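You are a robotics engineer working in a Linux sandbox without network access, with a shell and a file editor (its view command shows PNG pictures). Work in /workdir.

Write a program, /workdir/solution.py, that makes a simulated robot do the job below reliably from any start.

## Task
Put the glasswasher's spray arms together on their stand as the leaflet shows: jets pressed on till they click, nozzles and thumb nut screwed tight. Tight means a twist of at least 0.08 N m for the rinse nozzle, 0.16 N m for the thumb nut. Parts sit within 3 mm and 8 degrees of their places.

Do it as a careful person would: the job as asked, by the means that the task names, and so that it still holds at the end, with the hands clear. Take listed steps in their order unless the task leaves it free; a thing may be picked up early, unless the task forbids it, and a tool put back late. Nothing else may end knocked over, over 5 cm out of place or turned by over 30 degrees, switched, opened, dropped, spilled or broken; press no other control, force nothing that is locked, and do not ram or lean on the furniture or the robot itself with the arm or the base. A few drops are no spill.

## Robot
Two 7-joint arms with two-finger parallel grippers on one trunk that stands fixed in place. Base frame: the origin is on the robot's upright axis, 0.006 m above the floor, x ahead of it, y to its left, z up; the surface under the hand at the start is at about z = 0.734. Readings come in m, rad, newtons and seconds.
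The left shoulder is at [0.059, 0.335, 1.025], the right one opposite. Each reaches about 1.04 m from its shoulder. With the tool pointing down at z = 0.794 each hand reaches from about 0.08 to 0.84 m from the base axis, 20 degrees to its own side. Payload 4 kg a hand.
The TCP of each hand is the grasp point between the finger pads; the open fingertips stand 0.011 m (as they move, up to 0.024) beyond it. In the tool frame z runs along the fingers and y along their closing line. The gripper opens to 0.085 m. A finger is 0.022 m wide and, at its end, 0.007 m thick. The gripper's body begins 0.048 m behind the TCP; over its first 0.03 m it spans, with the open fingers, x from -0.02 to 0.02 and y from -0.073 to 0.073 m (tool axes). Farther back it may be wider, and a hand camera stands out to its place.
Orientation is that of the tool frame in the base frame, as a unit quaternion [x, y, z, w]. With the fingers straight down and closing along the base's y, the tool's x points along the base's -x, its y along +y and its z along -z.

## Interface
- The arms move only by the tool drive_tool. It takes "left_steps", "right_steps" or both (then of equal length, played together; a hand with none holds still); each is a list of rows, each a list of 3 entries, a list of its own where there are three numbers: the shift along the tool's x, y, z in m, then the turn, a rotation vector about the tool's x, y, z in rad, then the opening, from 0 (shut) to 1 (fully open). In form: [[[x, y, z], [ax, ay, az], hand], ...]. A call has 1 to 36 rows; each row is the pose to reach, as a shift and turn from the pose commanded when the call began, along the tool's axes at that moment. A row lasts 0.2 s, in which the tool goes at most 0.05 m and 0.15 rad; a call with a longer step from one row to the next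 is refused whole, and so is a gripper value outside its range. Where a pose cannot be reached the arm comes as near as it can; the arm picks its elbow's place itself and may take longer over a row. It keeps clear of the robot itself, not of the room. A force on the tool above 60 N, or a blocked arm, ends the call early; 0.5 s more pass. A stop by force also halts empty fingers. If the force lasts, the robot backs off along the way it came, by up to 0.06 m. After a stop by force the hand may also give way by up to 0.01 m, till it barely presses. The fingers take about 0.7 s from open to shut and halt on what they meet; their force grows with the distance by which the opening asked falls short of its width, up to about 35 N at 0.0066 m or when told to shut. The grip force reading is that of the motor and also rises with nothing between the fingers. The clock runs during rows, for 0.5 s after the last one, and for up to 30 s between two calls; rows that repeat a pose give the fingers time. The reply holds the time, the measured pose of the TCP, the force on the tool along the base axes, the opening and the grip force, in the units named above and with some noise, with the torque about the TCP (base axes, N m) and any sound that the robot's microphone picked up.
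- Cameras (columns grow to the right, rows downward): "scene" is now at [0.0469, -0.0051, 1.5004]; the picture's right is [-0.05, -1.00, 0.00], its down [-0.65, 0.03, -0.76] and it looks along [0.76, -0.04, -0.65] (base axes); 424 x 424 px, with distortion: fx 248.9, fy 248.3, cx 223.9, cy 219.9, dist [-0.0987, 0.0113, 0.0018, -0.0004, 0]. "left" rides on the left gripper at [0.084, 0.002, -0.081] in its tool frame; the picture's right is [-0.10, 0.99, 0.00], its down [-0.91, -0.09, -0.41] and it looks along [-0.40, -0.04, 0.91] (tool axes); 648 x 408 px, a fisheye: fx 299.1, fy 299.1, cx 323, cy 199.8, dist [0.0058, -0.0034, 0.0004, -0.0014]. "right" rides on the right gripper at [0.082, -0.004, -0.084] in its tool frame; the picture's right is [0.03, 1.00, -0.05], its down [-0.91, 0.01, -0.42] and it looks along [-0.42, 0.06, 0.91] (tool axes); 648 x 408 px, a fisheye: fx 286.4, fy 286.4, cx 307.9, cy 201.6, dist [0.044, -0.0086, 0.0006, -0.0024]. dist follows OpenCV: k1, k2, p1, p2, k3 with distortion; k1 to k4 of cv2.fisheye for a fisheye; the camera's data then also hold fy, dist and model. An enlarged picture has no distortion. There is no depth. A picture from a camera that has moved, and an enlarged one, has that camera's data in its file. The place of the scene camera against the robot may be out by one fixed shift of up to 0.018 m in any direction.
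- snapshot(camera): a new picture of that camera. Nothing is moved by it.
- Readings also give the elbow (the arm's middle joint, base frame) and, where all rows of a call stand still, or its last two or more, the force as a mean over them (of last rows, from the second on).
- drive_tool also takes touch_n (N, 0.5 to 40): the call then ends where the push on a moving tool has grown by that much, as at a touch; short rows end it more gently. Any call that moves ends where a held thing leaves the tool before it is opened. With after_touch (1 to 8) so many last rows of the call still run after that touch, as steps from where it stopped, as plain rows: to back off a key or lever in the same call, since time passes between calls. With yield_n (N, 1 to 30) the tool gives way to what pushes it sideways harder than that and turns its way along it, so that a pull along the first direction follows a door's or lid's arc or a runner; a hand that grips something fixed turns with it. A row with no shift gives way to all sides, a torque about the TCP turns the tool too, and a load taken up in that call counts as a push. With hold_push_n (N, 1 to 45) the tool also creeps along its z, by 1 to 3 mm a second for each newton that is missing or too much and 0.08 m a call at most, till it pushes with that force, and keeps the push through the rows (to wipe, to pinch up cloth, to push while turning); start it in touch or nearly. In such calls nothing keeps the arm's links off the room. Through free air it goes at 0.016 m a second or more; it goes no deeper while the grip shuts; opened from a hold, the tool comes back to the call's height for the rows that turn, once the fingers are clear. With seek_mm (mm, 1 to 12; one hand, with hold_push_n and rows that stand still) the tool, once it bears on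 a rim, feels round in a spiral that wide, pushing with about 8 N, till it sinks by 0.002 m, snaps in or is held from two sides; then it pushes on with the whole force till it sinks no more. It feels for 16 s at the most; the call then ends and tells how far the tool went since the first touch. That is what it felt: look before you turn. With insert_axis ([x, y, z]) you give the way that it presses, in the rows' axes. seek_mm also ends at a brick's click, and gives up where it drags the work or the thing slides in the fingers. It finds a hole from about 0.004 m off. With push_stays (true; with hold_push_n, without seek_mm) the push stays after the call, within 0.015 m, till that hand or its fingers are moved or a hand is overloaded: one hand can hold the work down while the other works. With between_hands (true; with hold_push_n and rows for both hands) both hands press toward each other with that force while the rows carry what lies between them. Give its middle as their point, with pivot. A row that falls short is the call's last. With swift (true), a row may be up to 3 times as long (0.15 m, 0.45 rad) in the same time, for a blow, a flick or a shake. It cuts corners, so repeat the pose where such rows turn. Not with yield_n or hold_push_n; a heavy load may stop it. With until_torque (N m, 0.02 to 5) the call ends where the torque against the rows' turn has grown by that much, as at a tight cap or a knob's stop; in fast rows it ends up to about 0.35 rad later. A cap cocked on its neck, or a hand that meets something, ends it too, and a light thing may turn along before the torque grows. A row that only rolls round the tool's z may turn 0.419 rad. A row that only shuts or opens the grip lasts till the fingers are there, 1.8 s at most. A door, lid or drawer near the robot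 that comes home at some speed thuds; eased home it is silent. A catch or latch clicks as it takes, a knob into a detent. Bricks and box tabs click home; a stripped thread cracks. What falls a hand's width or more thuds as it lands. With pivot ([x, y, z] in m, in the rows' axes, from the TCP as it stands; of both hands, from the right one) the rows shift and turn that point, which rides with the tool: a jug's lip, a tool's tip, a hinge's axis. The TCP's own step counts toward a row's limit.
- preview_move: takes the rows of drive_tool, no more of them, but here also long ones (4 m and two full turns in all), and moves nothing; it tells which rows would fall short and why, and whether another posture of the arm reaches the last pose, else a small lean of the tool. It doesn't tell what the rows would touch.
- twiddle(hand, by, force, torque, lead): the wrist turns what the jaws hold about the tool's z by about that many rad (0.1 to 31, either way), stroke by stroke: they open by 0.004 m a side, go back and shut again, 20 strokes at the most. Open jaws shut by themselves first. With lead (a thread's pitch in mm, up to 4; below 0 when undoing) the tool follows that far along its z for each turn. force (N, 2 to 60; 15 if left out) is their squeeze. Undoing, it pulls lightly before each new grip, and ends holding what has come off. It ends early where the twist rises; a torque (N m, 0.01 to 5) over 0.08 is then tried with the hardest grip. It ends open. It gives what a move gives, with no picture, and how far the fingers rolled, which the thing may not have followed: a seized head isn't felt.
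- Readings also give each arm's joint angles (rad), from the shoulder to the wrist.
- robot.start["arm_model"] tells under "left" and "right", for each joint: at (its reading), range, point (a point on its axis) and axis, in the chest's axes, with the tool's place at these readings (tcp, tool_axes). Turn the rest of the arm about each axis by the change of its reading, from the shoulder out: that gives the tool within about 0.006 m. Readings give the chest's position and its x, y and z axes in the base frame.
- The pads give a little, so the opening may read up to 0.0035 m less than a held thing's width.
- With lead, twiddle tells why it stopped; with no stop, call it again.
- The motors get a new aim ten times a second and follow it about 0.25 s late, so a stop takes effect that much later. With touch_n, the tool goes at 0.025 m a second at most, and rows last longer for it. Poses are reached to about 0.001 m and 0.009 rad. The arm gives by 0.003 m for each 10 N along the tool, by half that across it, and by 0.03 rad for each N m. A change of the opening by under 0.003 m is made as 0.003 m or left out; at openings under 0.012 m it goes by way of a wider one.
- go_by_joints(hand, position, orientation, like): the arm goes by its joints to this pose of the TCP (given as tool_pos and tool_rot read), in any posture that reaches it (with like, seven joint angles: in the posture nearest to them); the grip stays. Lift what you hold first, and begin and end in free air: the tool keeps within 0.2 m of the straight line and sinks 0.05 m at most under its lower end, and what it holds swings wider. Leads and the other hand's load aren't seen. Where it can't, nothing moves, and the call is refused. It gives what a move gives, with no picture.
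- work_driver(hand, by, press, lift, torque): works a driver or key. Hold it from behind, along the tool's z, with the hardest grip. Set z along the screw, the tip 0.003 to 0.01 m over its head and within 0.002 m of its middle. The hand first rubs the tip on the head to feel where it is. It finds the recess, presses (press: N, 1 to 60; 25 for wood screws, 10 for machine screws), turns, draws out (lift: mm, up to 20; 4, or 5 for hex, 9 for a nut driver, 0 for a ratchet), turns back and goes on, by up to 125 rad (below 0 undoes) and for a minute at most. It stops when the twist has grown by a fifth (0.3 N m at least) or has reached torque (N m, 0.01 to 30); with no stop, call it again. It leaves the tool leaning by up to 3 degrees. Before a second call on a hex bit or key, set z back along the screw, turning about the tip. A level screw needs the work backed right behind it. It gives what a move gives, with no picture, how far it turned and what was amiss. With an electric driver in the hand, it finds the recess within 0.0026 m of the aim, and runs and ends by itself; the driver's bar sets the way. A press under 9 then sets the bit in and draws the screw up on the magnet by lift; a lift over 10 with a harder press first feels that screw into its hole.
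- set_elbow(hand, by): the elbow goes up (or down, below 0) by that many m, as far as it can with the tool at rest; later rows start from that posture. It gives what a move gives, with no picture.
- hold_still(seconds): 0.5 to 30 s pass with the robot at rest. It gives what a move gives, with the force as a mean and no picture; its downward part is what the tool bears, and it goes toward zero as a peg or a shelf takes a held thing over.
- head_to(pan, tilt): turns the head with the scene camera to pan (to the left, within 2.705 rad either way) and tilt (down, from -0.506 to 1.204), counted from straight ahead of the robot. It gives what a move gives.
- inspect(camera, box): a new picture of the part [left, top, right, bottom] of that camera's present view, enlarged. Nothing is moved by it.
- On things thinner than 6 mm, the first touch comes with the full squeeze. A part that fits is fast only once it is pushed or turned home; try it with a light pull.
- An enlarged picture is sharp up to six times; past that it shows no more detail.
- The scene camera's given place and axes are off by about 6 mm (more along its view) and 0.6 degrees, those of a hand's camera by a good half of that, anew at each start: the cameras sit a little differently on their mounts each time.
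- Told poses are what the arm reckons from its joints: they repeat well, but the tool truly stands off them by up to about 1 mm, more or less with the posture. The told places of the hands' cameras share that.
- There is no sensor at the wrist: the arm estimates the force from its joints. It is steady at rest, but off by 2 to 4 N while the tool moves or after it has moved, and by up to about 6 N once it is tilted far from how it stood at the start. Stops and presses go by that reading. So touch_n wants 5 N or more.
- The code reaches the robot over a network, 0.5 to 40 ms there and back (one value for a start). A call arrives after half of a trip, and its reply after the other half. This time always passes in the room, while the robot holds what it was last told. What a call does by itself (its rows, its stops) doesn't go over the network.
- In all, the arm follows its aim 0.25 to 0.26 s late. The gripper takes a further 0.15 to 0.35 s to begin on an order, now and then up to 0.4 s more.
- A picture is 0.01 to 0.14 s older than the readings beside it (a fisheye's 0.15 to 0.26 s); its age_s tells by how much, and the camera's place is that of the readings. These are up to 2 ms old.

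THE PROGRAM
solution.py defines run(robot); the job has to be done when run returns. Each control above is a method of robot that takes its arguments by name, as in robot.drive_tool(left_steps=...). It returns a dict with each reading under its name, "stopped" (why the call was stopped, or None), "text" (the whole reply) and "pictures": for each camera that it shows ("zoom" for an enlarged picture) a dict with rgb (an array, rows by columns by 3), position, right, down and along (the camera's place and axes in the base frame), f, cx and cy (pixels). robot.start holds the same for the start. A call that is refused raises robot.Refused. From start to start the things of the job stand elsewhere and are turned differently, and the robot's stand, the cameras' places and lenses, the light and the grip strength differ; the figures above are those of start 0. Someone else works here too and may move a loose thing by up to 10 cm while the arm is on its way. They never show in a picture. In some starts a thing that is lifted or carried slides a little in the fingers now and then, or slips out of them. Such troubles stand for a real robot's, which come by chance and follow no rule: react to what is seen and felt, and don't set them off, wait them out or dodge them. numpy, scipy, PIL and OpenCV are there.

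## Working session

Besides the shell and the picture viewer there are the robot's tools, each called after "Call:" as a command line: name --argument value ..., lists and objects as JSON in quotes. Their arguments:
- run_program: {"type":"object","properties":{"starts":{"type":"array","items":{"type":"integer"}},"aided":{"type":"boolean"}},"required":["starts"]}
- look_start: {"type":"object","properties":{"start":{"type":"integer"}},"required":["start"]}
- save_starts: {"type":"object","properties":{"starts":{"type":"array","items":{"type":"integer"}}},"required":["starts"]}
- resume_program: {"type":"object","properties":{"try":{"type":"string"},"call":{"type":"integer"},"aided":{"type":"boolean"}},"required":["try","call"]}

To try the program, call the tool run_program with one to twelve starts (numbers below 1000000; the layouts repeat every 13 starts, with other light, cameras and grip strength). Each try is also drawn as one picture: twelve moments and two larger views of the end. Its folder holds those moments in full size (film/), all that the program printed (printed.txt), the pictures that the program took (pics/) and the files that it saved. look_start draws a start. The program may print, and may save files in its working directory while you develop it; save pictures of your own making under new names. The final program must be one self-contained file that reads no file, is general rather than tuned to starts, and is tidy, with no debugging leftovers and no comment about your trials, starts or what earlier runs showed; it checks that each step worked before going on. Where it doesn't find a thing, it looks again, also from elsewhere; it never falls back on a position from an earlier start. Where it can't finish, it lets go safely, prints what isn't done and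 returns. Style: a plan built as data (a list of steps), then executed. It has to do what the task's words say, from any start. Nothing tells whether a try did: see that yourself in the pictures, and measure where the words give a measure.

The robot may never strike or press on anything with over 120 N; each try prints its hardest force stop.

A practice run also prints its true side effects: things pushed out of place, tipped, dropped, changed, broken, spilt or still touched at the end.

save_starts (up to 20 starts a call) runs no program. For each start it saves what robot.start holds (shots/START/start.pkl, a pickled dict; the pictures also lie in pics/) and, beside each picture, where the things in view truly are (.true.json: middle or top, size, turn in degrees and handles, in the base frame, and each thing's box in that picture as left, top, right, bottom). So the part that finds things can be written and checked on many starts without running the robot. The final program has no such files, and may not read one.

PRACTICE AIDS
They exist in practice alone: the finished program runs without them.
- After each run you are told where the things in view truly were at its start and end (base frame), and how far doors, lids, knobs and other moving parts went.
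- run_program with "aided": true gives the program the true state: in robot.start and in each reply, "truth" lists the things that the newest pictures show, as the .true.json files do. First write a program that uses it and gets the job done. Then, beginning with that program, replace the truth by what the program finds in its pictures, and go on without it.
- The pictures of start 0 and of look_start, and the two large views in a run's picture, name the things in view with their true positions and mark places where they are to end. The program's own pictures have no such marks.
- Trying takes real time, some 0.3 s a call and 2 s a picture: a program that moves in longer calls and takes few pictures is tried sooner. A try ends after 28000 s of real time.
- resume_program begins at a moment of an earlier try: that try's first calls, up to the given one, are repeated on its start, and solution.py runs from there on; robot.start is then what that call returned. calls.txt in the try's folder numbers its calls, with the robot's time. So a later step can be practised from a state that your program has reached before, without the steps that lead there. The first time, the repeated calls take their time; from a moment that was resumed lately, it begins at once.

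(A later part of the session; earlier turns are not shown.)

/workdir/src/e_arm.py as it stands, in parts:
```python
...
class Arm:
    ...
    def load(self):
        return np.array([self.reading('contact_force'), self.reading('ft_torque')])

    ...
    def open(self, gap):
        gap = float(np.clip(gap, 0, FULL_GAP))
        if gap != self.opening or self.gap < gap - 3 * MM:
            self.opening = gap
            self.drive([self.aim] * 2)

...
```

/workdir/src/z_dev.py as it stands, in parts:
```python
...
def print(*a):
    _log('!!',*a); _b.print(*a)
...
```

```bash
cd /workdir && cat src/z_dev.py; cat build.py; cat tmp/xl.sh tmp/lg.sh; cat tmp/replay.py; cat tmp/v.py
```

```text
# ================= development harness =================
import builtins as _b, pickle as _pk, time as _tm, traceback as _tb, sys as _sys, base64 as _b64, zlib as _zl
np.set_printoptions(precision=4,suppress=True,linewidth=200)
_D=dict(n=0,truth={},rec=[],log=None,job=None,t=0,fresh=[])
_NAMES={'stand':'spindle stand','bush':'bearing bush','sleeve':'spacer sleeve','nut':'thumb nut','jet':'wash jet','nozzle':'rinse nozzle','wash arm':'wash arm','rinse arm':'rinse arm'}
def _log(*a):
    if _D['log']: _b.print(*a,file=_D['log'],flush=True)
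def print(*a):
    _log('!!',*a); _b.print(*a)
def _r(v,k=1,n=1): return '['+' '.join(f'{x*k:.{n}f}' for x in np.ravel(v))+']'
class _Rec:
    def __init__(s,robot): s._r=robot; s.start=robot.start; s.Refused=robot.Refused; s._keep('start',{},robot.start)
    def _keep(s,name,kw,r):
        e={k:v for k,v in r.items() if k not in('pictures','text')}
        e['pictures']={c:{k:(v if k!='rgb' else None) for k,v in p.items()} for c,p in (r.get('pictures') or {}).items()}
        _D['rec'].append((name,kw,e))
        if r.get('truth'): _D['fresh']=r['truth']
    def __getattr__(s,name):
        def f(**kw):
            _D['n']+=1
            try: r=getattr(s._r,name)(**kw)
            except s.Refused as e:
                _log(f' #{_D["n"]} {name} REFUSED {e}'); _D['rec'].append((name,kw,str(e))); raise
            s._keep(name,kw,r)
            if 't' in r:
                _D['t']=r['t']; h=kw.get('hand') or ('left' if 'left_steps' in kw else 'right')
                opt={k:v for k,v in kw.items() if k not in('left_steps','right_steps','hand','position','orientation','like','insert_axis')}
                ex={k:r[k] for k in('heard','fingers rolled','strokes') if r.get(k) is not None}
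                q=r[h+'_joint angles']
                _log(f' #{_D["n"]} {name[:5]} {h[0]} n={len(kw.get(h+"_steps",[]))} t={r["t"]:.0f} p={_r(r[h+"_tool_pos"],1000)} F={_r(r[h+"_contact_force"],1,0)} gap={r[h+"_finger_gap"]*1000:.1f} q3={q[2]:.2f} q4={q[3]:.2f} q7={q[6]:.1f} ey={r[h+"_elbow"][1]:.2f}',opt or '',ex or '',str(r['stopped'] or '')[:90])
            else: _log(f' #{_D["n"]} {name}',kw.get('box',''))
            return r
        return f
def _vs(thing):
    c=[t for t in _D['fresh'] if t['name']==_NAMES[thing.kind.name]]
    if not c: return ''
    h={'wash arm':27/24,'rinse arm':22/20}.get(thing.kind.name,1)*thing.kind.height
    m=thing.pose@(h/2*Z); t=min(c,key=lambda t:norm(np.array(t['centre'])-m))
    y='' if thing.kind.round else f' yaw {np.degrees(wrap(thing.pose.yaw-np.radians(t["yaw"]),np.pi)):.1f}'
    return f'{thing.kind.name} err{_r(m-t["centre"],1000)}{y} tilt {np.degrees(np.arccos(min(1,thing.pose.R[2,2]))):.1f}/{t["tilt"]}'
def _gs(g):
    if not g.arm: return 'none'
    a,b=g.start@g.hold.pose,g.goal@g.hold.pose; L=lambda p:math.asin(p.R[2,0])
    return f'{g.cost:.1f} {g.arm.side} lean {L(a):.2f}->{L(b):.2f} at {_r(g.hold.pose.p,1000,0)} twist {g.arm.twist(a):.2f}->{g.arm.twist(b):.2f} stretch {g.arm.stretch(a):.3f}->{g.arm.stretch(b):.3f} tilt {g.part.tilt:.1f}->{math.acos(min(1,g.goal.R[2,2])):.1f}'
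def _after(cls,name,fn):
    old=getattr(cls,name)
    def new(self,*a,**k):
        r=old(self,*a,**k); _log('   ',name,fn(self,r,*a)); return r
    setattr(cls,name,new)
_search=search
def search(*a,**k):
    r=_search(*a,**k); who=_sys._getframe(1).f_code.co_name
    if who not in('candidates','<listcomp>','<genexpr>'): _log('      search',who,_r([s for s,_ in r],1,2))
    return r
_after(Bench,'candidates',lambda s,r,v,core,shape,col,*a:f'{col} r={norm(core.edges[:,0,:2]).max()*1000:.0f} '+' '.join(f'{x:.2f}' for x,_ in r))
_rs=Bench.resting
def _rs2(s,v,k,p,t):
    r=_rs(s,v,k,p,t); _D.setdefault('rs',[]).append(f'{k.name[:3]}{t:.1f}:{r[0]:.2f}'.replace('0.','.')); return r
Bench.resting=_rs2
_after(Bench,'identify',lambda s,r,*a:f'{r[0]:.2f} {_vs(r[1]) or r[1].kind.name} {_r(r[1].middle,1000,0)} | '+' '.join(_D.pop('rs')))
_after(Bench,'make_out_arm',lambda s,r,*a:f'{r[0]:.2f} {_vs(r[1]) or r[1].kind.name} tilt {r[1].tilt:.2f}')
_after(Bench,'check_loose',lambda s,r,p,*a:_vs(p))
_held=Bench.check_held
def _ch(s,p,v,*a):
    l=p.local; r=_held(s,p,v,*a); d=l.inverse@p.local
    _log('    check_held',f'{match([v],p.kind.shape,p.pose):.2f} d{_r(d@(p.kind.height/2*Z)-p.kind.height/2*Z,1000)} r{_r(np.degrees(turn_vector(d.R)))}',_vs(p)); return r
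Bench.check_held=_ch
_after(Bench,'track',lambda s,r,*a:f'{_r(s.stand.pose.p,1000)} {np.degrees(s.stand.pose.yaw):.1f} '+'; '.join((f'rel {np.degrees(wrap(t.local.yaw,np.pi)):.1f} ' if t.parent else '')+_vs(t) for t in s.fitted.values() if not t.kind.round))
_after(Bench,'find_stand',lambda s,r,*a:r and _vs(s.stand))
_after(Bench,'sight',lambda s,r,t,p,*a:f'{_r(r,1000)} moved {_r(r-p,1000)}')
_after(Bench,'heights_on',lambda s,r,seat,*a:_r(r,1000)+(_vs(s.fitted[seat.name]) if seat.name in s.fitted else ''))
_after(Mover,'calibrate',lambda s,r,arm,name,*a:f'{arm.side} {name} {_r(arm.mount.R@arm.mount_error.p,1000)} {_r(np.degrees(turn_vector(arm.mount_error.R)),1,2)} size {s.bench.size*1000:.4f} table {s.bench.table:.4f}')
_after(Mover,'choose_grasp',lambda s,r,*a:_gs(r))
_after(Job,'outline_tray',lambda s,r,arm,i:f'{_r(s.bench.trays[i].mean(0),1000,0)} {_r(norm(np.diff(s.bench.trays[i],axis=0))[:2],1000,0)}')
_after(Mover,'choose_stance',lambda s,r,*a:f'{r[0].side} lean {math.acos(min(1,-r[1].R[2,2])):.2f} swing {r[2]:.1f}')
def _py(thing):
    c=[t for t in _D['fresh'] if t['name']==_NAMES[thing.kind.name]]
    return c and (lambda t:f"{_r(t['centre'],1000)} yaw {t['yaw']} tilt {t['tilt']}")(min(c,key=lambda t:norm(np.array(t['centre'])-thing.middle)))
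_after(Job,'stroke',lambda s,r,arm,p,*a:f'{_py(p)} | {_py(p.parent)} q3 {arm.reading("joint angles")[2]:.2f}')
def _tw(s,r,arm,p,axis,*a):
    a,b=[e for _,_,e in _D['rec'][-3:-1]]; d=lambda k:np.array(a[arm.side+k])-b[arm.side+k]
    return f'{r:.2f} dT {d("_ft_torque")[2]:.2f} dF {np.cross(d("_contact_force"),axis-s.bench.stand.pose.p)[2]:.2f} grip {a[arm.side+"_gripper_force"]} {_py(p)} | {_py(p.parent)}'
_after(Job,'try_twist',_tw)
_after(Job,'offer',lambda s,r,arm,seat,yaw,aside:f'{seat.name} aside {_r(aside,1000)} depth {(r[1]-arm.held.pose.p[2])*1000:.1f} foot {arm.held.pose.p[2]*1000:.1f} lag {arm.lag*1000:.1f} {_py(arm.held)}')
_after(Job,'press',lambda s,r,arm,*a:f'{r} {_py(s.bench.stand)}')
_after(Mover,'choose_pair',lambda s,r,*a:[(x.side,_r(p.p,1000,0),round(math.asin(p.R[2,0]),2)) for x,p in r])
_after(Mover,'pull_free',lambda s,r,p:_vs(p))
def _state(job):
    b=job.bench; P=lambda p:p and (p.p,p.R)
    names={id(t):n for n,t in b.fitted.items()}
    return dict(arms=[(P(a.mount_error),a.calibrated,a.opening,a.parked,a.rest,a.joint_points,a.joint_axes,P(a.rest_pose),P(a.mount)) for a in job.arms],ahead=job.ahead,
        bench=(b.table,b.size,b.measured,b.trays,None),loose=[(t.kind.name,P(t.pose)) for t in b.loose],
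        fitted=[(n,t.kind.name,P(t.local),names.get(id(t.parent)),t.fast) for n,t in b.fitted.items()])
def _restore(job,s):
    b=job.bench; Q=lambda p:p and Pose(*p); job.ahead=s['ahead']
    for a,v in zip(job.arms,s['arms']):
        a.mount_error,a.calibrated,a.opening,a.parked,a.rest,a.joint_points,a.joint_axes,a.rest_pose,a.mount=Q(v[0]),*v[1:7],Q(v[7]),Q(v[8])
    b.table,b.size,b.measured,b.trays,p=s['bench']; b.kit=make_kit(b.size)
    if b.trays: job.mark_area(b.trays)
    b.loose=[Thing(b.kit[k],Q(p)) for k,p in s['loose']]
    seats={x.name:x for st in PLAN for x in st.arguments if isinstance(x,Seat)}
    for n,k,p,par,*fast in s['fitted']:
        t=b.fitted[n]=Thing(b.kit[k],Q(p)); t.parent=b.fitted.get(par); t.seat=seats.get(n); t.fast=fast[0]; t.seated=True
_carry=carry_out
def carry_out(job,step):
    i=(PLAN+[WITHDRAW]).index(step)
    if _RESUME and i<_RESUME[0]: return True
    if _RESUME and i==_RESUME[0]: _restore(job,_pk.loads(_zl.decompress(_b64.b64decode(_RESUME[1]))))
    if _STOP is not None and i>=_STOP: raise KeyboardInterrupt
    _D['job']=job; _D.setdefault('states',{})[i]=(_D['n'],_state(job))
    _log(f'== {i} {step.words}  (call {_D["n"]}, t {_D["t"]:.0f}, cpu {_tm.process_time():.0f}, wall {_tm.time()-_D["t0"]:.0f})')
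    return _carry(job,step)
_run=run
def run(robot,save=True):
    _D['log']=_D['log'] or open('log.txt','w'); _D['t0']=_tm.time()
    try: _run(_Rec(robot))
    except KeyboardInterrupt: pass
    except Exception: _log(_tb.format_exc()[-700:]); _b.print('CRASH')
    _log(f'== end (call {_D["n"]}, t {_D["t"]:.0f}, cpu {_tm.process_time():.0f}, wall {_tm.time()-_D["t0"]:.0f})')
    if save: _pk.dump(dict(rec=_D['rec'],states=_D.get('states'),resume=_RESUME),open('rec.pkl','wb'))
#!/usr/bin/env python3
"""build.py [final] [stop=N] [resume=RUN:STEP] [extra=file]"""
import glob,sys,pickle,base64,zlib
a=dict(x.split('=') if '=' in x else (x,1) for x in sys.argv[1:])
s=''.join(open(f).read() for f in sorted(glob.glob('/workdir/src/[a-y]_*.py')))
if 'final' not in a:
    res=None
    if 'resume' in a:
        run,step=a['resume'].split(':'); d=glob.glob(f'/workdir/runs/{run}*')[0]; D=pickle.load(open(d+'/rec.pkl','rb')); n,st=D['states'][int(step)]; tot=int(open(d+'/calls.txt').read().strip().split('\n')[-1].split()[0])
        res=(int(step),base64.b64encode(zlib.compress(pickle.dumps(st))).decode()); print('resume',d.split('/')[-1],'call',n+tot-(len(D['rec'])-1))
    s+=open('/workdir/src/z_dev.py').read()+f"_STOP={a.get('stop')}\n_RESUME={res!r}\n"
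    if 'extra' in a: s+=open(a['extra']).read()
open('/workdir/solution.py','w').write(s); compile(s,'solution.py','exec'); print(len(s.split('\n')),'lines')
#!/bin/bash
# xl.sh run from-call to-call [width]
sed 's/q3=.*ey=[-0-9.]*//; s/drive \(.\) n=[0-9]* /\1 /; s/ n=0//' /workdir/runs/$1/log.txt | awk -v a=$2 -v b=$3 '/^ #/{n=substr($1,2)+0} n>=a&&n<=b' | tr '\n' '~' | sed 's/~   */ /g' | tr '~' '\n' | sed "s/  */ /g; s/, /,/g; s/[(')]//g; s/stopped in row.*asked.*measured one/TOUCH /; s/search [a-z_]* //g; s/ t=[0-9]* p=/ /" | cut -c1-${4:-170}
#!/bin/bash
# lg.sh [run prefix] from-step to-step [all]
d=/workdir/runs/$1; [ -d $d ] || d=$(ls -d /workdir/runs/$1* | tail -1)
awk -v a=$2 -v b=${3:-99} '/^== /{s=($2=="end")?s:$2} s>=a&&s<=b' $d/log.txt | if [ -z "$4" ]; then grep -v "^ #[0-9]* \(drive\|go_by\|inspect\|snapshot\)[^{]*$"; else cat; fi | sed 's/stopped in row/stop/; s/(\(left\|right\) hand)//; s/the force on the tool changed by as much as was asked.*/touch/; s/  */ /g' | cut -c1-200
"""exec after setting RUN; gives replay(hooks) which reruns the current src on recorded replies"""
exec(open('/workdir/tmp/dev.py').read())
exec(compile(open('/workdir/src/z_dev.py').read(),'z_dev','exec'))
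import builtins,io,os
print=builtins.print
from PIL import Image
class Done(BaseException): pass
class Fake:
    class Refused(Exception): pass
    def __init__(s,run,skip=0):
        s.d=f'/workdir/runs/{run}' if os.path.isdir(f'/workdir/runs/{run}') else sorted(glob.glob(f'/workdir/runs/{run}*'))[-1]; s.data=pickle.load(open(s.d+'/rec.pkl','rb')); s.rec=s.data['rec']
        files=sorted(glob.glob(s.d+'/pics/*.png'),key=lambda f:int(os.path.basename(f).split('_')[0])); s.files={}
        n0=len(s.rec[0][2]['pictures']); 
        for f in files[:n0]: s.files[0,f.split('_')[-1][:-4]]=f
        it=iter(files[n0:])
        for i,(n,kw,e) in enumerate(s.rec):
            if i and not isinstance(e,str):
                for c in e['pictures']: s.files[i,c]=next(it,None)
        s.start=s.get(0); s.i=0
    def get(s,i):
        e=dict(s.rec[i][2]); e['pictures']={c:dict(p,rgb=np.array(Image.open(s.files[i,c]).convert('RGB'))) for c,p in e['pictures'].items()}; return e
    def __getattr__(s,name):
        def f(**kw):
            s.i+=1
            if s.i>=len(s.rec) or s.rec[s.i][0]!=name: print('replay diverges at',s.i,name,s.i<len(s.rec) and s.rec[s.i][0]); raise Done
            if isinstance(s.rec[s.i][2],str): raise s.Refused(s.rec[s.i][2])
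            return s.get(s.i)
        return f
def job_at(run,step):
    f=Fake(run); r=_Rec(f); job=Job(r); n,st=f.data['states'][step]; _restore(job,st); f.i=_D['n']=n
    job.link.readings=[e for _,_,e in f.rec[:n+1] if not isinstance(e,str) and 't' in e][-1]; job.fake=f
    return job
CALLS=[]
_s2=search
def search(views,shape,*a,**k):
    r=_s2(views,shape,*a,**k); CALLS.append(dict(n=_D['n'],who=sys._getframe(1).f_code.co_name,views=views,shape=shape,a=a,k=k,r=r)); return r
def replay(run,step,last=None,log=False):
    job=job_at(run,step); _D['log']=sys.stdout if log else None
    try:
        for i in range(step,(last or step)+1): _carry(job,PLAN[i])
    except (Done,RuntimeError): pass
    return job
def show(calls,cols=3,size=500,k=1,up=2):
    mont([draw(v,[(c['shape'],p) for _,p in c['r'][:k]],up=up) for c in calls for v in c['views']],cols,size,'/workdir/tmp/a.png')
"""v.py run:call,call ... -> tmp/a.png"""
exec(open('/workdir/tmp/replay.py').read())
ims=[]
for a in sys.argv[3:]:
    run,cs=a.split(':'); f=Fake(run)
    for c in cs.split(','):
        im=list(f.get(int(c))['pictures'].values())[0]['rgb'].copy(); cv2.putText(im,run[9:]+'#'+c,(5,40),0,1.3,(255,0,0),3); ims.append(im)
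mont(ims,int(sys.argv[1]),int(sys.argv[2]),'/workdir/tmp/a.png')
```

```bash
cd /workdir && ls runs/038_start22 | head -20; cat runs/038_start22/printed.txt | cut -c1-200; python3 - <<'E'
import pickle, numpy as np
r=pickle.load(open('runs/038_start22/rec.pkl','rb'))
print(type(r), len(r))
print(type(r[0]) if isinstance(r,list) else r.keys())
E
```

```text
calls.txt
film
film.png
log.txt
pics
printed.txt
rec.pkl
solution.py
put on the wash arm: the fingers shut to 0 mm on something 51 mm wide
put on the wash arm: the fingers shut to 0 mm on something 51 mm wide
put on the wash arm: the fingers shut to 0 mm on something 51 mm wide
put on the wash arm: the fingers shut to 0 mm on something 51 mm wide
put on the wash arm: the fingers shut to 0 mm on something 51 mm wide
put on the wash arm: the fingers shut to 0 mm on something 51 mm wide
put on the wash arm: the fingers shut to 0 mm on something 51 mm wide
Not done: put on the wash arm; click on jet 1; click on jet 2; click on jet 3; click on jet 4; put on the sleeve; put on the rinse arm; put on nozzle 1; put on nozzle 2; screw nozzle 1 tight; screw no
<class 'dict'> 3
dict_keys(['rec', 'states', 'resume'])
```

```bash
cd /workdir && cat > tmp/q1.py <<'E'
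import pickle, numpy as np, sys
np.set_printoptions(precision=2,suppress=True,linewidth=200)
r=pickle.load(open(f'runs/{sys.argv[1]}/rec.pkl','rb'))['rec']
for i in range(int(sys.argv[2]),int(sys.argv[3])+1):
    n,kw,e=r[i]
    if isinstance(e,str): print(i,n,e); continue
    if 't' not in e: continue
    h=kw.get('hand') or ('left' if 'left_steps' in kw else 'right')
    ex={k:v for k,v in e.items() if not k.startswith(('left','right','chest','head')) and k not in('t','truth','pictures','stopped','arm_model')}
    print(i,n[:5],h[0],len(kw.get(h+'_steps',[])),(np.array(e[h+'_tool_pos'])*1000).round(),np.array(e[h+'_joint angles']),str(e['stopped'] or '')[:60],ex or '')
E
python3 tmp/q1.py 038_start22 80 108; tmp/xl.sh 038_start22 80 83
```

```text
80 drive r 2 [ 560. -444.  912.] [-0.63  0.47 -0.11  1.99  2.07 -0.58 -1.22]  
81 drive r 13 [ 447. -520.  929.] [-0.92  0.38 -0.02  2.08  2.18 -0.82 -1.02]  
83 drive r 3 [ 447. -519.  958.] [-0.9   0.32  0.01  2.04  2.24 -0.89 -1.12]  
84 drive r 14 [ 679. -304.  959.] [ 0.87  0.7   1.1   1.76  2.29 -0.48 -2.91]  
85 go_by r 0 [ 679. -304.  959.] [ 0.94  0.81  1.28  1.75  2.08 -0.61 -2.76]  
86 go_by r 0 [ 679. -304.  959.] [ 0.97  0.9   1.42  1.75  1.94 -0.72 -2.68]  
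87 go_by r 0 [ 679. -304.  959.] [ 0.99  1.02  1.57  1.76  1.8  -0.88 -2.62]  
88 go_by r 0 [ 679. -304.  958.] [ 0.99  1.16  1.73  1.76  1.68 -1.06 -2.58]  
89 go_by r 0 [ 679. -305.  959.] [ 0.96  1.29  1.89  1.75  1.57 -1.25 -2.58]  
90 go_by r 0 [ 679. -304.  959.] [ 0.91  1.42  2.03  1.76  1.47 -1.42 -2.6 ]  
91 go_by r 0 [ 679. -304.  959.] [ 0.84  1.55  2.19  1.76  1.36 -1.61 -2.64]  
92 go_by r 0 [ 679. -305.  958.] [ 0.76  1.66  2.36  1.76  1.24 -1.79 -2.7 ]  
93 drive r 9 [ 727. -260.  959.] [ 0.9   1.48  2.08  1.47  1.55 -1.42 -3.06]  
94 drive r 3 [ 727. -260.  959.] [ 0.9   1.48  2.08  1.47  1.55 -1.42 -3.06]  
95 drive r 3 [ 727. -260.  959.] [ 0.9   1.49  2.08  1.47  1.55 -1.42 -3.06]  
96 drive r 4 [ 728. -259.  958.] [ 0.92  1.45  2.02  1.47  1.6  -1.37 -3.05]  
97 drive r 4 [ 728. -259.  958.] [ 0.92  1.45  2.02  1.47  1.6  -1.37 -3.06]  
98 drive r 5 [ 728. -259.  958.] [ 0.92  1.45  2.02  1.47  1.6  -1.37 -3.06]  
99 drive r 6 [ 728. -259.  958.] [ 0.92  1.45  2.02  1.47  1.6  -1.37 -3.06]  
100 drive r 6 [ 728. -259.  958.] [ 0.92  1.45  2.02  1.47  1.6  -1.37 -3.06]  
101 drive r 7 [ 728. -259.  957.] [ 0.92  1.43  1.99  1.47  1.62 -1.34 -3.05]  
102 drive r 2 [ 728. -259.  957.] [ 0.92  1.43  1.99  1.47  1.62 -1.34 -3.05]  
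104 drive r 8 [ 728. -259.  957.] [ 0.92  1.43  1.99  1.47  1.62 -1.34 -3.05]  
105 drive r 36 [ 728. -258.  955.] [ 0.93  1.44  1.99  1.47  1.62 -1.34 -3.06]  
106 drive r 36 [ 729. -257.  954.] [ 0.93  1.44  1.98  1.47  1.62 -1.33 -3.06]  
107 drive r 7 [ 729. -256.  948.] [ 0.93  1.44  1.97  1.47  1.62 -1.32 -3.06]  
108 drive r 2 [ 729. -256.  948.] [ 0.93  1.44  1.97  1.47  1.62 -1.32 -3.06]  
 #80 r [559.9 -443.9 911.6] F=[1 -1 0] gap=84.9 
 #81 r [447.2 -519.7 929.2] F=[2 -0 1] gap=84.9 
 #82 inspect [237,49,417,229] [0.53 0.51] track [569.1 -438.7 738.7] 26.2 stand err[1.1 2.3 -0.3] yaw -0.8 tilt 0.0/0 [0.54 0.53 0.52] heights_on [0.9]bush err[1.1 2.3 -0
== 5 put on the wash arm call 82,t 157,cpu 14,wall 174 choose_grasp 13.5 right lean 0.66->0.66 at [-8 -1 26] twist -1.05->0.78 stretch 0.714->0.403 tilt 0.0->0.0
 #83 r [447.0 -519.4 958.5] F=[1 -1 2] gap=84.9 
```

```bash
cd /workdir && cat > tmp/q2.py <<'E'
import pickle, numpy as np, sys, glob
np.set_printoptions(precision=2,suppress=True,linewidth=200)
for d in sorted(sum((glob.glob(f'runs/{p}*') for p in sys.argv[1:]),[])):
    try: r=pickle.load(open(d+'/rec.pkl','rb'))['rec']
    except Exception: continue
    out=[]
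    for h in ('right','left'):
        q=np.array([[i]+list(e[h+'_joint angles']) for i,(n,kw,e) in enumerate(r) if not isinstance(e,str) and 't' in e])
        neg=q[:,6]<0; ch=np.nonzero(np.diff(neg))[0]+1
        out.append(f"{h[0]} min|q6| {abs(q[:,6]).min():.2f} max|q5| {abs(q[:,5]).max():.1f} max|q7| {abs(q[3:,7]).max():.1f} q3 {q[3:,3].min():.1f}..{q[:,3].max():.1f} flips {q[ch,0].astype(int).tolist()[:12]}")
    print(d[5:],' | '.join(out))
E
python3 tmp/q2.py 033 038; python3 tmp/q1.py 038_start22 55 81
```

```text
033_start14 r min|q6| 0.08 max|q5| 2.4 max|q7| 2.6 q3 -0.6..1.0 flips [97, 113] | l min|q6| 0.02 max|q5| 2.2 max|q7| 2.3 q3 -0.2..0.9 flips [25, 27, 310, 317]
033_start16 r min|q6| 0.07 max|q5| 1.8 max|q7| 2.8 q3 -0.6..0.9 flips [102, 105] | l min|q6| 0.20 max|q5| 0.5 max|q7| 1.7 q3 -0.0..0.5 flips []
033_start18 r min|q6| 0.02 max|q5| 0.7 max|q7| 1.9 q3 -0.4..0.5 flips [89, 96, 612, 620] | l min|q6| 0.02 max|q5| 0.9 max|q7| 1.7 q3 -0.5..0.9 flips [55, 57]
033_start23 r min|q6| 0.04 max|q5| 0.9 max|q7| 2.2 q3 -0.8..0.8 flips [55, 63, 96, 99] | l min|q6| 1.26 max|q5| 0.1 max|q7| 0.0 q3 0.2..0.2 flips []
033_start25 r min|q6| 0.04 max|q5| 0.9 max|q7| 2.0 q3 -0.5..1.1 flips [] | l min|q6| 0.01 max|q5| 0.5 max|q7| 2.4 q3 -0.4..0.9 flips [27, 29]
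033_start26 r min|q6| 0.02 max|q5| 1.4 max|q7| 3.1 q3 -0.6..2.3 flips [127, 129] | l min|q6| 0.01 max|q5| 0.6 max|q7| 2.4 q3 -0.2..0.8 flips []
038_start15 r min|q6| 0.07 max|q5| 1.2 max|q7| 1.8 q3 -0.4..0.8 flips [114, 121] | l min|q6| 0.01 max|q5| 2.4 max|q7| 1.7 q3 -0.3..0.9 flips [25, 27, 139, 166]
038_start17 r min|q6| 0.13 max|q5| 0.7 max|q7| 1.9 q3 0.0..0.6 flips [89, 96] | l min|q6| 0.08 max|q5| 0.6 max|q7| 1.8 q3 0.1..0.9 flips [24, 27]
038_start19 r min|q6| 0.01 max|q5| 1.1 max|q7| 2.1 q3 -0.7..0.8 flips [88, 95] | l min|q6| 0.01 max|q5| 0.6 max|q7| 1.7 q3 -0.5..0.7 flips [191, 193]
038_start20 r min|q6| 0.01 max|q5| 2.4 max|q7| 2.7 q3 -0.7..0.9 flips [97, 106, 108, 114] | l min|q6| 0.02 max|q5| 1.1 max|q7| 1.8 q3 -0.4..1.0 flips [24, 27, 237, 244]
038_start21 r min|q6| 0.00 max|q5| 1.8 max|q7| 2.5 q3 -0.6..1.1 flips [73, 76] | l min|q6| 1.26 max|q5| 0.0 max|q7| 0.0 q3 0.1..0.1 flips []
038_start22 r min|q6| 0.06 max|q5| 2.7 max|q7| 3.1 q3 -0.8..2.4 flips [64] | l min|q6| 1.26 max|q5| 0.0 max|q7| 0.0 q3 0.2..0.2 flips []
038_start24 r min|q6| 0.02 max|q5| 1.1 max|q7| 2.1 q3 -0.7..0.8 flips [90, 92] | l min|q6| 0.17 max|q5| 2.1 max|q7| 2.5 q3 -0.3..0.3 flips []
038_start25 r min|q6| 0.04 max|q5| 0.9 max|q7| 2.0 q3 -0.5..1.1 flips [] | l min|q6| 0.01 max|q5| 1.8 max|q7| 2.6 q3 -0.4..0.9 flips [27, 29]
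55 go_by r 0 [ 258. -597.  959.] [-0.38  0.48  0.2   1.77  0.39  1.39 -2.47]  
56 drive r 14 [ 258. -597.  799.] [-0.4   0.79  0.19  1.89  0.4   0.99 -2.63]  
57 drive r 2 [ 258. -597.  799.] [-0.4   0.79  0.19  1.89  0.4   0.99 -2.63]  
59 drive r 3 [ 258. -596.  796.] [-0.39  0.79  0.19  1.89  0.4   0.98 -2.64]  
60 drive r 9 [ 258. -597.  770.] [-0.39  0.85  0.19  1.89  0.4   0.93 -2.66]  
61 drive r 2 [ 258. -597.  771.] [-0.39  0.85  0.2   1.89  0.4   0.93 -2.65]  
62 drive r 4 [ 258. -597.  791.] [-0.38  0.81  0.2   1.89  0.4   0.97 -2.63]  
63 drive r 36 [ 526. -452.  928.] [-0.8   0.33 -0.55  2.25  2.69  0.06 -2.45]  
64 drive r 7 [ 572. -427.  934.] [-0.98  0.51 -0.71  2.    2.64 -0.28 -1.9 ]  
65 drive r 3 [ 580. -424.  924.] [-0.95  0.56 -0.67  1.95  2.62 -0.34 -1.8 ]  
67 drive r 8 [ 520. -444.  923.] [-1.19  0.53 -0.8   2.06  2.61 -0.37 -1.66]  
69 drive r 6 [ 561. -444.  918.] [-1.04  0.57 -0.7   1.96  2.62 -0.38 -1.7 ]  
70 go_by r 0 [ 560. -444.  917.] [-0.9   0.51 -0.48  1.97  2.33 -0.45 -1.44]  
71 go_by r 0 [ 560. -444.  918.] [-0.86  0.5  -0.43  1.97  2.29 -0.47 -1.41]  
72 go_by r 0 [ 561. -444.  918.] [-0.63  0.46 -0.12  1.98  2.1  -0.59 -1.26]  
73 drive r 2 [ 561. -444.  911.] [-0.64  0.48 -0.12  1.98  2.09 -0.57 -1.23]  
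74 drive r 2 [ 560. -444.  908.] [-0.65  0.49 -0.13  1.99  2.06 -0.57 -1.2 ]  
75 drive r 36 [ 561. -444.  855.] [-0.71  0.61 -0.22  2.03  1.87 -0.46 -0.94]  
76 drive r 36 [ 561. -444.  800.] [-0.77  0.76 -0.3   2.05  1.6  -0.37 -0.6 ]  
77 drive r 8 [ 561. -444.  789.] [-0.77  0.79 -0.3   2.05  1.52 -0.36 -0.51]  
78 drive r 2 [ 561. -444.  789.] [-0.76  0.79 -0.3   2.05  1.52 -0.35 -0.51]  
79 drive r 14 [ 561. -443.  911.] [-0.63  0.48 -0.11  1.99  2.07 -0.58 -1.22]  
80 drive r 2 [ 560. -444.  912.] [-0.63  0.47 -0.11  1.99  2.07 -0.58 -1.22]  
81 drive r 13 [ 447. -520.  929.] [-0.92  0.38 -0.02  2.08  2.18 -0.82 -1.02]  
```

```bash
cd /workdir; grep -n "^==\|^!!" runs/038_start24/log.txt | cut -c1-150 | tail -22; tmp/xl.sh 038_start24 365 430 210
```

```text
240:== 6 click on jet 1  (call 137, t 254, cpu 18, wall 271)
296:== 7 click on jet 2  (call 170, t 308, cpu 21, wall 342)
349:== 8 click on jet 3  (call 201, t 356, cpu 23, wall 405)
402:== 9 click on jet 4  (call 233, t 406, cpu 25, wall 465)
457:== 10 put on the sleeve  (call 263, t 450, cpu 28, wall 527)
500:== 11 put on the rinse arm  (call 287, t 504, cpu 31, wall 592)
542:== 12 put on nozzle 1  (call 309, t 548, cpu 33, wall 655)
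556:!! put on nozzle 1: the nozzle is no longer between the fingers
665:== 13 put on nozzle 2  (call 375, t 652, cpu 43, wall 817)
800:!! put on nozzle 2: the nozzle is not to be seen on its seat
931:!! put on nozzle 2: the stand is not where it was seen
933:!! put on nozzle 2: the left arm was stopped: stopped in row 13 (left hand): the force on the tool passed its limit at 80 N (the readings are from
935:!! put on nozzle 2: the left arm was stopped: stopped in row 11 (left hand): the force on the tool passed its limit at 78 N (the readings are from
937:!! put on nozzle 2: the left arm was stopped: stopped in row 11 (left hand): the force on the tool passed its limit at 85 N (the readings are from
939:!! put on nozzle 2: the left arm was stopped: stopped in row 11 (left hand): the force on the tool passed its limit at 81 N (the readings are from
941:!! put on nozzle 2: the left arm was stopped: stopped in row 11 (left hand): the force on the tool passed its limit at 79 N (the readings are from
942:== 20 take the hands clear  (call 515, t 869, cpu 78, wall 1190)
944:!! take the hands clear: the left arm was stopped: stopped in row 11 (left hand): the force on the tool passed its limit at 80 N (the readings are
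946:!! take the hands clear: the left arm was stopped: stopped in row 11 (left hand): the force on the tool passed its limit at 74 N (the readings are
948:!! take the hands clear: the nozzle is no longer between the fingers
952:!! Not done: put on nozzle 2; screw nozzle 1 tight; screw nozzle 2 tight; put on the upper bush; put on the thumb nut; screw the thumb nut tight; 
953:== end (call 521, t 882, cpu 79, wall 1214)
 #365 r [795.2 -100.4 888.2] F=[0 0 -0] gap=20.8 
 #366 r [795.9 -99.8 875.3] F=[2 -1 3] gap=20.8 {touch_n: 7} stopped in row 14 right hand: the force on the tool changed by as much as was asked; the
 #367 r [795.8 -99.9 875.2] F=[5 -1 4] gap=20.8 
 #368 r [795.9 -99.8 874.8] F=[2 -2 7] gap=20.8 
 #369 r [795.7 -99.6 874.4] F=[3 -1 8] gap=20.8 offer nozzle 1 aside [0.0 0.0 0.0] depth 1.4 foot 844.4 lag 4.9 [801.0 -100.0 855.0] yaw -139.0 tilt 4
 #370 r [795.6 -99.6 874.8] F=[4 -1 5] gap=20.8 
 #371 r [795.5 -99.5 872.8] F=[2 -1 -1] gap=32.4 
 #372 r [795.2 -99.6 904.0] F=[1 1 -2] gap=32.4 
 #373 r [795.1 -99.6 904.1] F=[1 1 -2] gap=85.2 
 #374 r [756.6 -23.6 921.9] F=[1 -1 2] gap=85.2 
 #375 inspect [229,94,541,406] [0.43 0.31] [0.58 0.57 0.47] [0.52 0.51 0.50] track [705.3 -95.8 743.2] 85.2 stand err[-1.7 0.2 -0.5] yaw 0.2 tilt 0.0/0; rel -0.4 wash arm err[-0.6 -0.7 -0.4] yaw 0.8 tilt 0.6/0;
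== 13 put on nozzle 2 call 375,t 652,cpu 43,wall 817 choose_grasp 10.3 left lean 0.30->0.30 at [-5 0 29] twist 0.38->0.31 stretch 0.673->0.623 tilt 0.0->0.0
 #376 r [757.0 -23.4 963.0] F=[0 1 -0] gap=85.2 
 #377 go_by r [337.8 -364.4 1043.0] F=[1 -0 1] gap=85.2 
 #378 go_by l [761.2 47.8 962.9] F=[-2 0 -0] gap=85.2 
 #379 l [761.2 47.7 811.4] F=[-1 -0 -0] gap=85.2 
 #380 l [761.0 47.9 811.2] F=[-1 0 -1] gap=32.4 
 #381 inspect [270,210,392,332] [0.70 0.23] check_loose nozzle err[0.1 -0.0 0.1] tilt 0.0/0
 #382 l [762.5 48.5 807.0] F=[0 0 -2] gap=32.4 
 #383 l [762.3 48.0 776.8] F=[0 1 -0] gap=32.4 {touch_n: 8} 
 #384 l [762.3 48.0 776.7] F=[0 1 -0] gap=19.9 
 #385 l [762.3 47.8 797.4] F=[-0 0 -3] gap=19.9 
 #386 l [568.5 -71.9 903.2] F=[1 -1 -2] gap=19.9 
 #387 inspect [111,0,485,374] [0.55 0.55 0.55 0.55] check_held 0.55 d[0.2 0.1 -0.0] r[0.0 0.4 -0.0] nozzle err[0.3 0.5 -0.4] tilt 0.4/0 [0.43 0.36] [0.61 0.61 0.57] [0.49 0.49 0.44] track [707.8 -96.2 742.8] 85
 #388 l [589.8 -110.7 903.5] F=[-0 1 -1] gap=19.9 
 #389 inspect [209,177,397,365] [0.63 0.63 0.63 0.63] check_held 0.63 d[-0.2 -0.2 0.2] r[-0.0 0.2 0.0] nozzle err[0.4 -0.4 0.1] tilt 0.2/0 [0.61 0.61 0.57] [0.47 0.38 0.36] sight [614.0 -91.9 860.9] moved [0.0 
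 #390 l [604.0 -96.0 901.5] F=[-0 1 1] gap=19.9 
 #391 l [604.0 -96.2 895.0] F=[-1 1 1] gap=19.9 
 #392 l [603.8 -96.0 892.2] F=[0 1 -2] gap=19.9 
 #393 l [603.9 -97.1 877.1] F=[-1 1 -0] gap=19.9 {touch_n: 7} stopped in row 16 left hand: the force on the tool changed by as much as was asked; the 
 #394 l [603.9 -96.6 876.8] F=[-2 0 1] gap=19.9 
 #395 l [603.8 -96.9 876.4] F=[-2 1 3] gap=19.9 
 #396 l [603.8 -96.8 876.2] F=[-2 0 5] gap=19.9 offer nozzle 2 aside [0.0 6.5 0.0] depth 0.1 foot 847.8 lag 4.7 [609.0 -99.0 858.0] yaw 145.0 tilt 4
 #397 l [604.2 -95.1 900.6] F=[0 -0 -0] gap=19.9 
 #398 l [569.3 -69.5 906.4] F=[-1 2 -1] gap=19.9 
 #399 inspect [114,0,486,372] [0.55 0.55 0.55 0.55] check_held 0.55 d[0.1 0.0 -0.0] r[0.0 -0.0 0.0] nozzle err[0.0 -0.3 -0.0] tilt 0.1/1 [0.41 0.41] [0.60 0.60 0.53] [0.49 0.44 0.42] track [708.1 -96.5 743.2] 8
 #400 l [588.4 -109.5 899.3] F=[-1 2 -2] gap=19.9 
 #401 inspect [210,176,398,364] [0.63 0.63 0.62 0.62] check_held 0.62 d[-0.1 0.2 0.1] r[0.0 0.0 -0.0] nozzle err[0.1 -0.1 0.0] tilt 0.1/1 [0.60 0.59 0.53] [0.44 0.41 0.29] sight [613.8 -91.0 856.2] moved [-0.0 
 #402 l [606.3 -88.7 896.7] F=[-1 3 -1] gap=19.9 
 #403 l [606.6 -88.6 890.1] F=[-1 1 -1] gap=19.9 
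 #404 l [606.5 -89.7 887.2] F=[-1 1 -0] gap=19.9 
 #405 l [605.6 -89.7 877.9] F=[-0 1 1] gap=19.9 {touch_n: 7} stopped in row 12 left hand: the force on the tool changed by as much as was asked; the 
 #406 l [605.5 -89.5 877.6] F=[-0 1 3] gap=19.9 
 #407 l [605.7 -90.2 877.5] F=[-1 1 5] gap=19.9 
 #408 l [605.7 -90.4 877.2] F=[-2 1 6] gap=19.9 offer nozzle 2 aside [0.0 0.0 0.0] depth -1.6 foot 848.9 lag 4.7 [612.0 -92.0 859.0] yaw 144.0 tilt 4
 #409 l [606.3 -88.7 895.7] F=[0 2 -1] gap=19.9 
 #410 l [569.8 -69.1 902.4] F=[-1 1 -2] gap=19.9 
 #411 inspect [113,0,489,376] [0.54 0.54 0.54 0.54] check_held 0.53 d[0.4 -0.2 -0.1] r[0.1 1.0 -0.0] nozzle err[0.8 0.2 -0.0] tilt 1.3/2 [0.43 0.43] [0.60 0.60 0.59] [0.51 0.47 0.41] track [707.9 -96.5 743.2] 8
 #412 l [587.8 -115.5 899.7] F=[-1 2 -1] gap=19.9 
 #413 inspect [211,178,397,364] [0.62 0.61 0.61 0.61] check_held 0.61 d[0.4 -0.1 0.1] r[0.1 0.3 -0.0] nozzle err[0.4 0.4 0.5] tilt 0.6/1 [0.60 0.60 0.59] [0.46 0.45 0.40] sight [613.4 -97.7 853.9] moved [-0.1 0
 #414 l [604.4 -94.8 893.3] F=[-0 -0 -2] gap=19.9 
 #415 l [604.5 -95.0 888.0] F=[0 -1 -1] gap=19.9 
 #416 l [604.8 -95.0 884.7] F=[-1 0 -1] gap=19.9 
 #417 l [604.8 -96.2 875.1] F=[0 1 2] gap=19.9 {touch_n: 7} stopped in row 12 left hand: the force on the tool changed by as much as was asked; the 
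 #418 l [604.7 -96.0 874.9] F=[-1 1 3] gap=19.9 
 #419 l [604.3 -96.1 874.2] F=[-1 1 5] gap=19.9 
 #420 l [604.3 -96.3 873.9] F=[-1 2 6] gap=19.9 
 #421 l [604.4 -96.1 873.7] F=[-1 2 7] gap=19.9 offer nozzle 2 aside [-0.8 -0.0 -0.0] depth 1.1 foot 845.6 lag 5.9 [612.0 -98.0 855.0] yaw 143.0 tilt 3
 #422 l [603.6 -94.5 893.0] F=[0 1 -0] gap=19.9 
 #423 l [567.4 -75.2 900.0] F=[0 0 -2] gap=19.9 
 #424 inspect [106,0,482,376] [0.51 0.51 0.51 0.51] check_held 0.51 d[1.2 0.4 0.3] r[-0.0 7.3 0.0] nozzle err[0.3 -0.4 1.1] tilt 7.4/7 [0.45 0.44] [0.61 0.61 0.49] [0.47 0.46 0.43] track [707.9 -95.7 743.2] 84.
 #425 l [584.7 -131.0 901.3] F=[0 0 -0] gap=19.9 
 #426 inspect [178,171,396,389] [0.76 0.76 0.76 0.75] check_held 0.75 d[-0.4 -0.3 0.1] r[0.0 -0.3 0.0] nozzle err[0.2 -0.3 0.6] tilt 0.2/1 [0.61 0.61 0.51] [0.43 0.42 0.38] sight [613.5 -94.1 860.4] moved [-0.1
 #427 l [601.9 -91.2 899.8] F=[-1 1 -2] gap=19.9 
 #428 l [602.2 -90.2 893.0] F=[-0 1 0] gap=19.9 
 #429 l [602.0 -91.3 889.8] F=[-1 -0 0] gap=19.9 
 #430 l [603.0 -91.1 858.1] F=[0 -0 -1] gap=19.9 {touch_n: 7} offer nozzle 2 aside [0.8 0.0 0.0] depth 16.1 foot 831.5 lag -0.5 [612.0 -94.0 840.0] yaw 142.0 tilt 7
```

```bash
cd /workdir && tmp/xl.sh 038_start24 430 470 330 | sed 's/stopped in row.*/TOUCH/' | sed 's/stand err[^;]*;//; s/rel [-0-9.]* wash arm[^;]*;//' | cut -c1-230; cat > tmp/n2.py <<'E'
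import pickle, numpy as np, sys
r=pickle.load(open(f'runs/{sys.argv[1]}/rec.pkl','rb'))['rec']
names=sys.argv[4].split(',')
last=None
for i in range(int(sys.argv[2]),int(sys.argv[3])+1):
    n,kw,e=r[i]
    if isinstance(e,str) or not e.get('truth'): continue
    s=' | '.join(f"{t['name'].split()[-1][:5]} {' '.join(str(round(x*1000)) for x in t['centre'])} y{t['yaw']:.0f} t{t['tilt']}" for t in e['truth'] if any(k in t['name'] for k in names))
    if s!=last: print(i,s)
    last=s
E
python3 tmp/n2.py 038_start24 416 445 rinse
```

```text
 #430 l [603.0 -91.1 858.1] F=[0 -0 -1] gap=19.9 {touch_n: 7} offer nozzle 2 aside [0.8 0.0 0.0] depth 16.1 foot 831.5 lag -0.5 [612.0 -94.0 840.0] yaw 142.0 tilt 7
 #431 l [602.6 -91.0 859.1] F=[0 0 -2] gap=33.1 {heard: thud} 
 #432 l [602.5 -91.0 908.1] F=[-1 1 -2] gap=33.1 
 #433 l [602.5 -90.9 907.8] F=[0 2 -1] gap=84.8 
 #434 l [526.3 -129.4 926.4] F=[-1 0 -3] gap=84.8 
 #435 inspect [86,0,388,302] [0.38 0.37] [0.58 0.58 0.57] [0.18 0.17 0.14] [0.38 0.38 0.20] track [708.9 -96.1 743.1] 84.9   rel -66.3 rinse arm err[1.8 -0.1 -1.9] yaw -0.4 tilt 1.1/3 [0.05 0.03 0.03] heights_on []nozzle err[1.9
 #436 l [486.4 -89.6 944.3] F=[-0 1 -1] gap=84.8 
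 #437 inspect [124,0,406,282] [0.44 0.43] [0.58 0.58 0.57] [0.37 0.34 0.25] track [708.8 -96.1 743.3] 84.8   rel -66.1 rinse arm err[1.2 -0.6 -1.2] yaw -0.3 tilt 1.2/3 [0.06 0.04 0.03] heights_on []nozzle err[1.4 -18.6 106.2] til
 #438 l [486.7 -47.2 961.9] F=[-0 -0 -2] gap=84.8 
 #439 inspect [165,0,437,272] [0.45 0.44] [0.60 0.60 0.60] [0.35 0.32 0.25] track [708.8 -95.9 743.3] 84.8   rel -66.0 rinse arm err[1.1 -0.6 -1.2] yaw -0.2 tilt 1.2/3 [0.05 0.03 0.03] heights_on []nozzle err[1.3 -18.7 106.1] tilt
!! put on nozzle 2: the nozzle is not to be seen on its seat
 #440 go_by l [337.6 295.7 1043.6] F=[-1 0 -1] gap=84.8 
 #441 go_by r [659.0 -114.5 987.7] F=[-0 0 -0] gap=85.2 
 #442 r [658.9 -114.4 988.0] F=[-0 0 -0] gap=85.2 
 #443 inspect [164,0,450,286] [0.50 0.49] [0.58 0.57 0.57] [0.44 0.43 0.41] track [707.2 -95.5 743.0] 85.6   rel -66.4 rinse arm err[-0.4 -0.2 -1.1] yaw 0.2 tilt 1.1/3
 #444 go_by r [337.4 -363.9 1042.5] F=[0 -1 -0] gap=85.2 
 #445 go_by l [655.6 173.8 1039.1] F=[-0 1 -1] gap=84.8 
 #446 l [655.1 173.9 1039.4] F=[-0 1 -2] gap=84.8 
 #447 snapshot outline_tray [712 159 758] [308 279]
 #448 inspect [181,10,483,312] candidates brass r=10 0.23 0.16 0.10 0.08 0.00
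 #449 inspect [391,238,499,346] identify 0.00 nozzle err[-120.4 162.8 -0.6] tilt 0.0/0 [498 55 753] | noz.0:.00 noz3.1:.00 noz.5:.00 noz1.6:.00 noz2.5:.00
 #450 go_by l [337.6 295.9 1043.3] F=[-0 1 -0] gap=84.8 
 #451 go_by r [583.6 -426.6 1032.0] F=[-0 2 -0] gap=85.2 
 #452 r [583.3 -426.3 1032.2] F=[-0 2 -0] gap=85.2 
 #453 snapshot outline_tray [636 -435 758] [278 307]
 #454 inspect [164,0,458,294] candidates brass r=10 0.39 0.24 0.19 0.11 0.11
 #455 inspect [389,185,497,293] identify 0.00 nozzle err[-189.8 -490.6 -0.7] tilt 0.0/0 [428 -599 753] | noz.0:.00 noz3.1:.00 noz.5:.00 noz1.6:.00 noz2.5:.00
 #456 inspect [364,171,472,279] identify 0.00 nozzle err[-163.5 -456.1 -0.6] tilt 0.0/0 [455 -564 753] | noz.0:.00 noz3.1:.00 noz.5:.00 noz1.6:.00 noz2.5:.00
 #457 inspect [202,220,310,328] identify 0.07 nozzle err[-191.4 -213.6 -0.8] tilt 90.0/0 [427 -322 753] | noz.0:.00 noz3.1:.01 noz.5:.00 noz1.6:.07 noz2.5:.00
 #458 go_by r [657.3 -113.9 1027.6] F=[2 -1 -1] gap=85.2 
 #459 r [657.0 -114.2 1028.1] F=[2 -0 0] gap=85.2 
 #460 inspect [165,0,451,286] candidates brass r=10 0.61 0.05 0.00 0.00 0.00
 #461 inspect [244,134,352,242] identify 0.58 nozzle err[-0.8 -0.6 -0.4] tilt 0.0/0 [617 -109 754] | noz.0:.58 noz3.1:.36 noz.5:.37 noz1.6:.28 noz2.5:.34
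 #462 r [651.4 -39.9 1028.1] F=[2 -1 -1] gap=85.2 
 #463 inspect [276,125,520,369] candidates brass r=10 0.55 0.27 0.26 0.05 0.00
 #464 inspect [294,150,402,258] identify 0.57 nozzle err[-0.4 -0.7 -0.4] tilt 0.0/0 [618 -109 754] | noz.0:.57 noz3.1:.41 noz.5:.35 noz1.6:.22 noz2.5:.35
 #465 inspect [322,155,430,263] identify 0.01 nozzle err[-2.3 -30.1 -0.6] tilt 0.0/0 [616 -138 753] | noz.0:.01 noz3.1:.00 noz.5:.00 noz1.6:.00 noz2.5:.00
 #466 inspect [321,164,429,272] identify 0.01 nozzle err[-15.2 -34.1 -0.6] tilt 0.0/0 [603 -142 753] | noz.0:.01 noz3.1:.00 noz.5:.00 noz1.6:.00 noz2.5:.00
 #467 inspect [107,47,375,315] candidates brass r=10 0.58 0.11 0.02 0.00 0.00
 #468 inspect [293,150,401,258] identify 0.57 nozzle err[-0.4 -0.7 -0.3] tilt 0.0/0 [618 -109 754] | noz.0:.57 noz3.1:.41 noz.5:.35 noz1.6:.23 noz2.5:.34
 #469 inspect [221,0,499,278] candidates brass r=10 0.61 0.00 0.00 0.00 0.00
 #470 inspect [293,150,401,258] identify 0.59 nozzle err[-0.4 -0.7 -0.3] tilt 0.0/0 [618 -109 754] | noz.0:.59 noz3.1:.43 noz.5:.36 noz1.6:.24 noz2.5:.38
416 arm 707 -96 843 y-179 t0 | nozzl 801 -95 860 y-136 t0 | nozzl 611 -97 866 y144 t4
417 arm 706 -96 843 y-179 t3 | nozzl 799 -94 866 y-135 t3 | nozzl 612 -98 857 y143 t3
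418 arm 706 -96 843 y-179 t3 | nozzl 799 -94 866 y-135 t3 | nozzl 612 -98 856 y143 t3
420 arm 706 -96 843 y-178 t3 | nozzl 799 -94 867 y-135 t3 | nozzl 612 -99 856 y143 t3
421 arm 706 -96 843 y-178 t3 | nozzl 799 -93 867 y-135 t3 | nozzl 612 -98 855 y143 t3
422 arm 706 -96 843 y179 t3 | nozzl 801 -97 856 y-138 t3 | nozzl 611 -97 874 y143 t3
423 arm 706 -96 843 y179 t3 | nozzl 801 -97 856 y-138 t3 | nozzl 574 -77 881 y143 t7
425 arm 706 -96 843 y179 t3 | nozzl 801 -97 856 y-138 t3 | nozzl 593 -134 884 y142 t1
427 arm 706 -96 843 y179 t3 | nozzl 801 -97 856 y-138 t3 | nozzl 611 -94 882 y142 t4
428 arm 706 -96 843 y179 t3 | nozzl 801 -97 856 y-138 t3 | nozzl 611 -93 876 y142 t4
429 arm 706 -96 843 y179 t3 | nozzl 801 -97 856 y-138 t3 | nozzl 611 -95 872 y142 t4
430 arm 707 -96 843 y-164 t2 | nozzl 797 -70 858 y-121 t2 | nozzl 612 -94 840 y142 t7
431 arm 707 -96 843 y-161 t3 | nozzl 796 -66 857 y-118 t3 | nozzl 618 -108 754 y-172 t0
```

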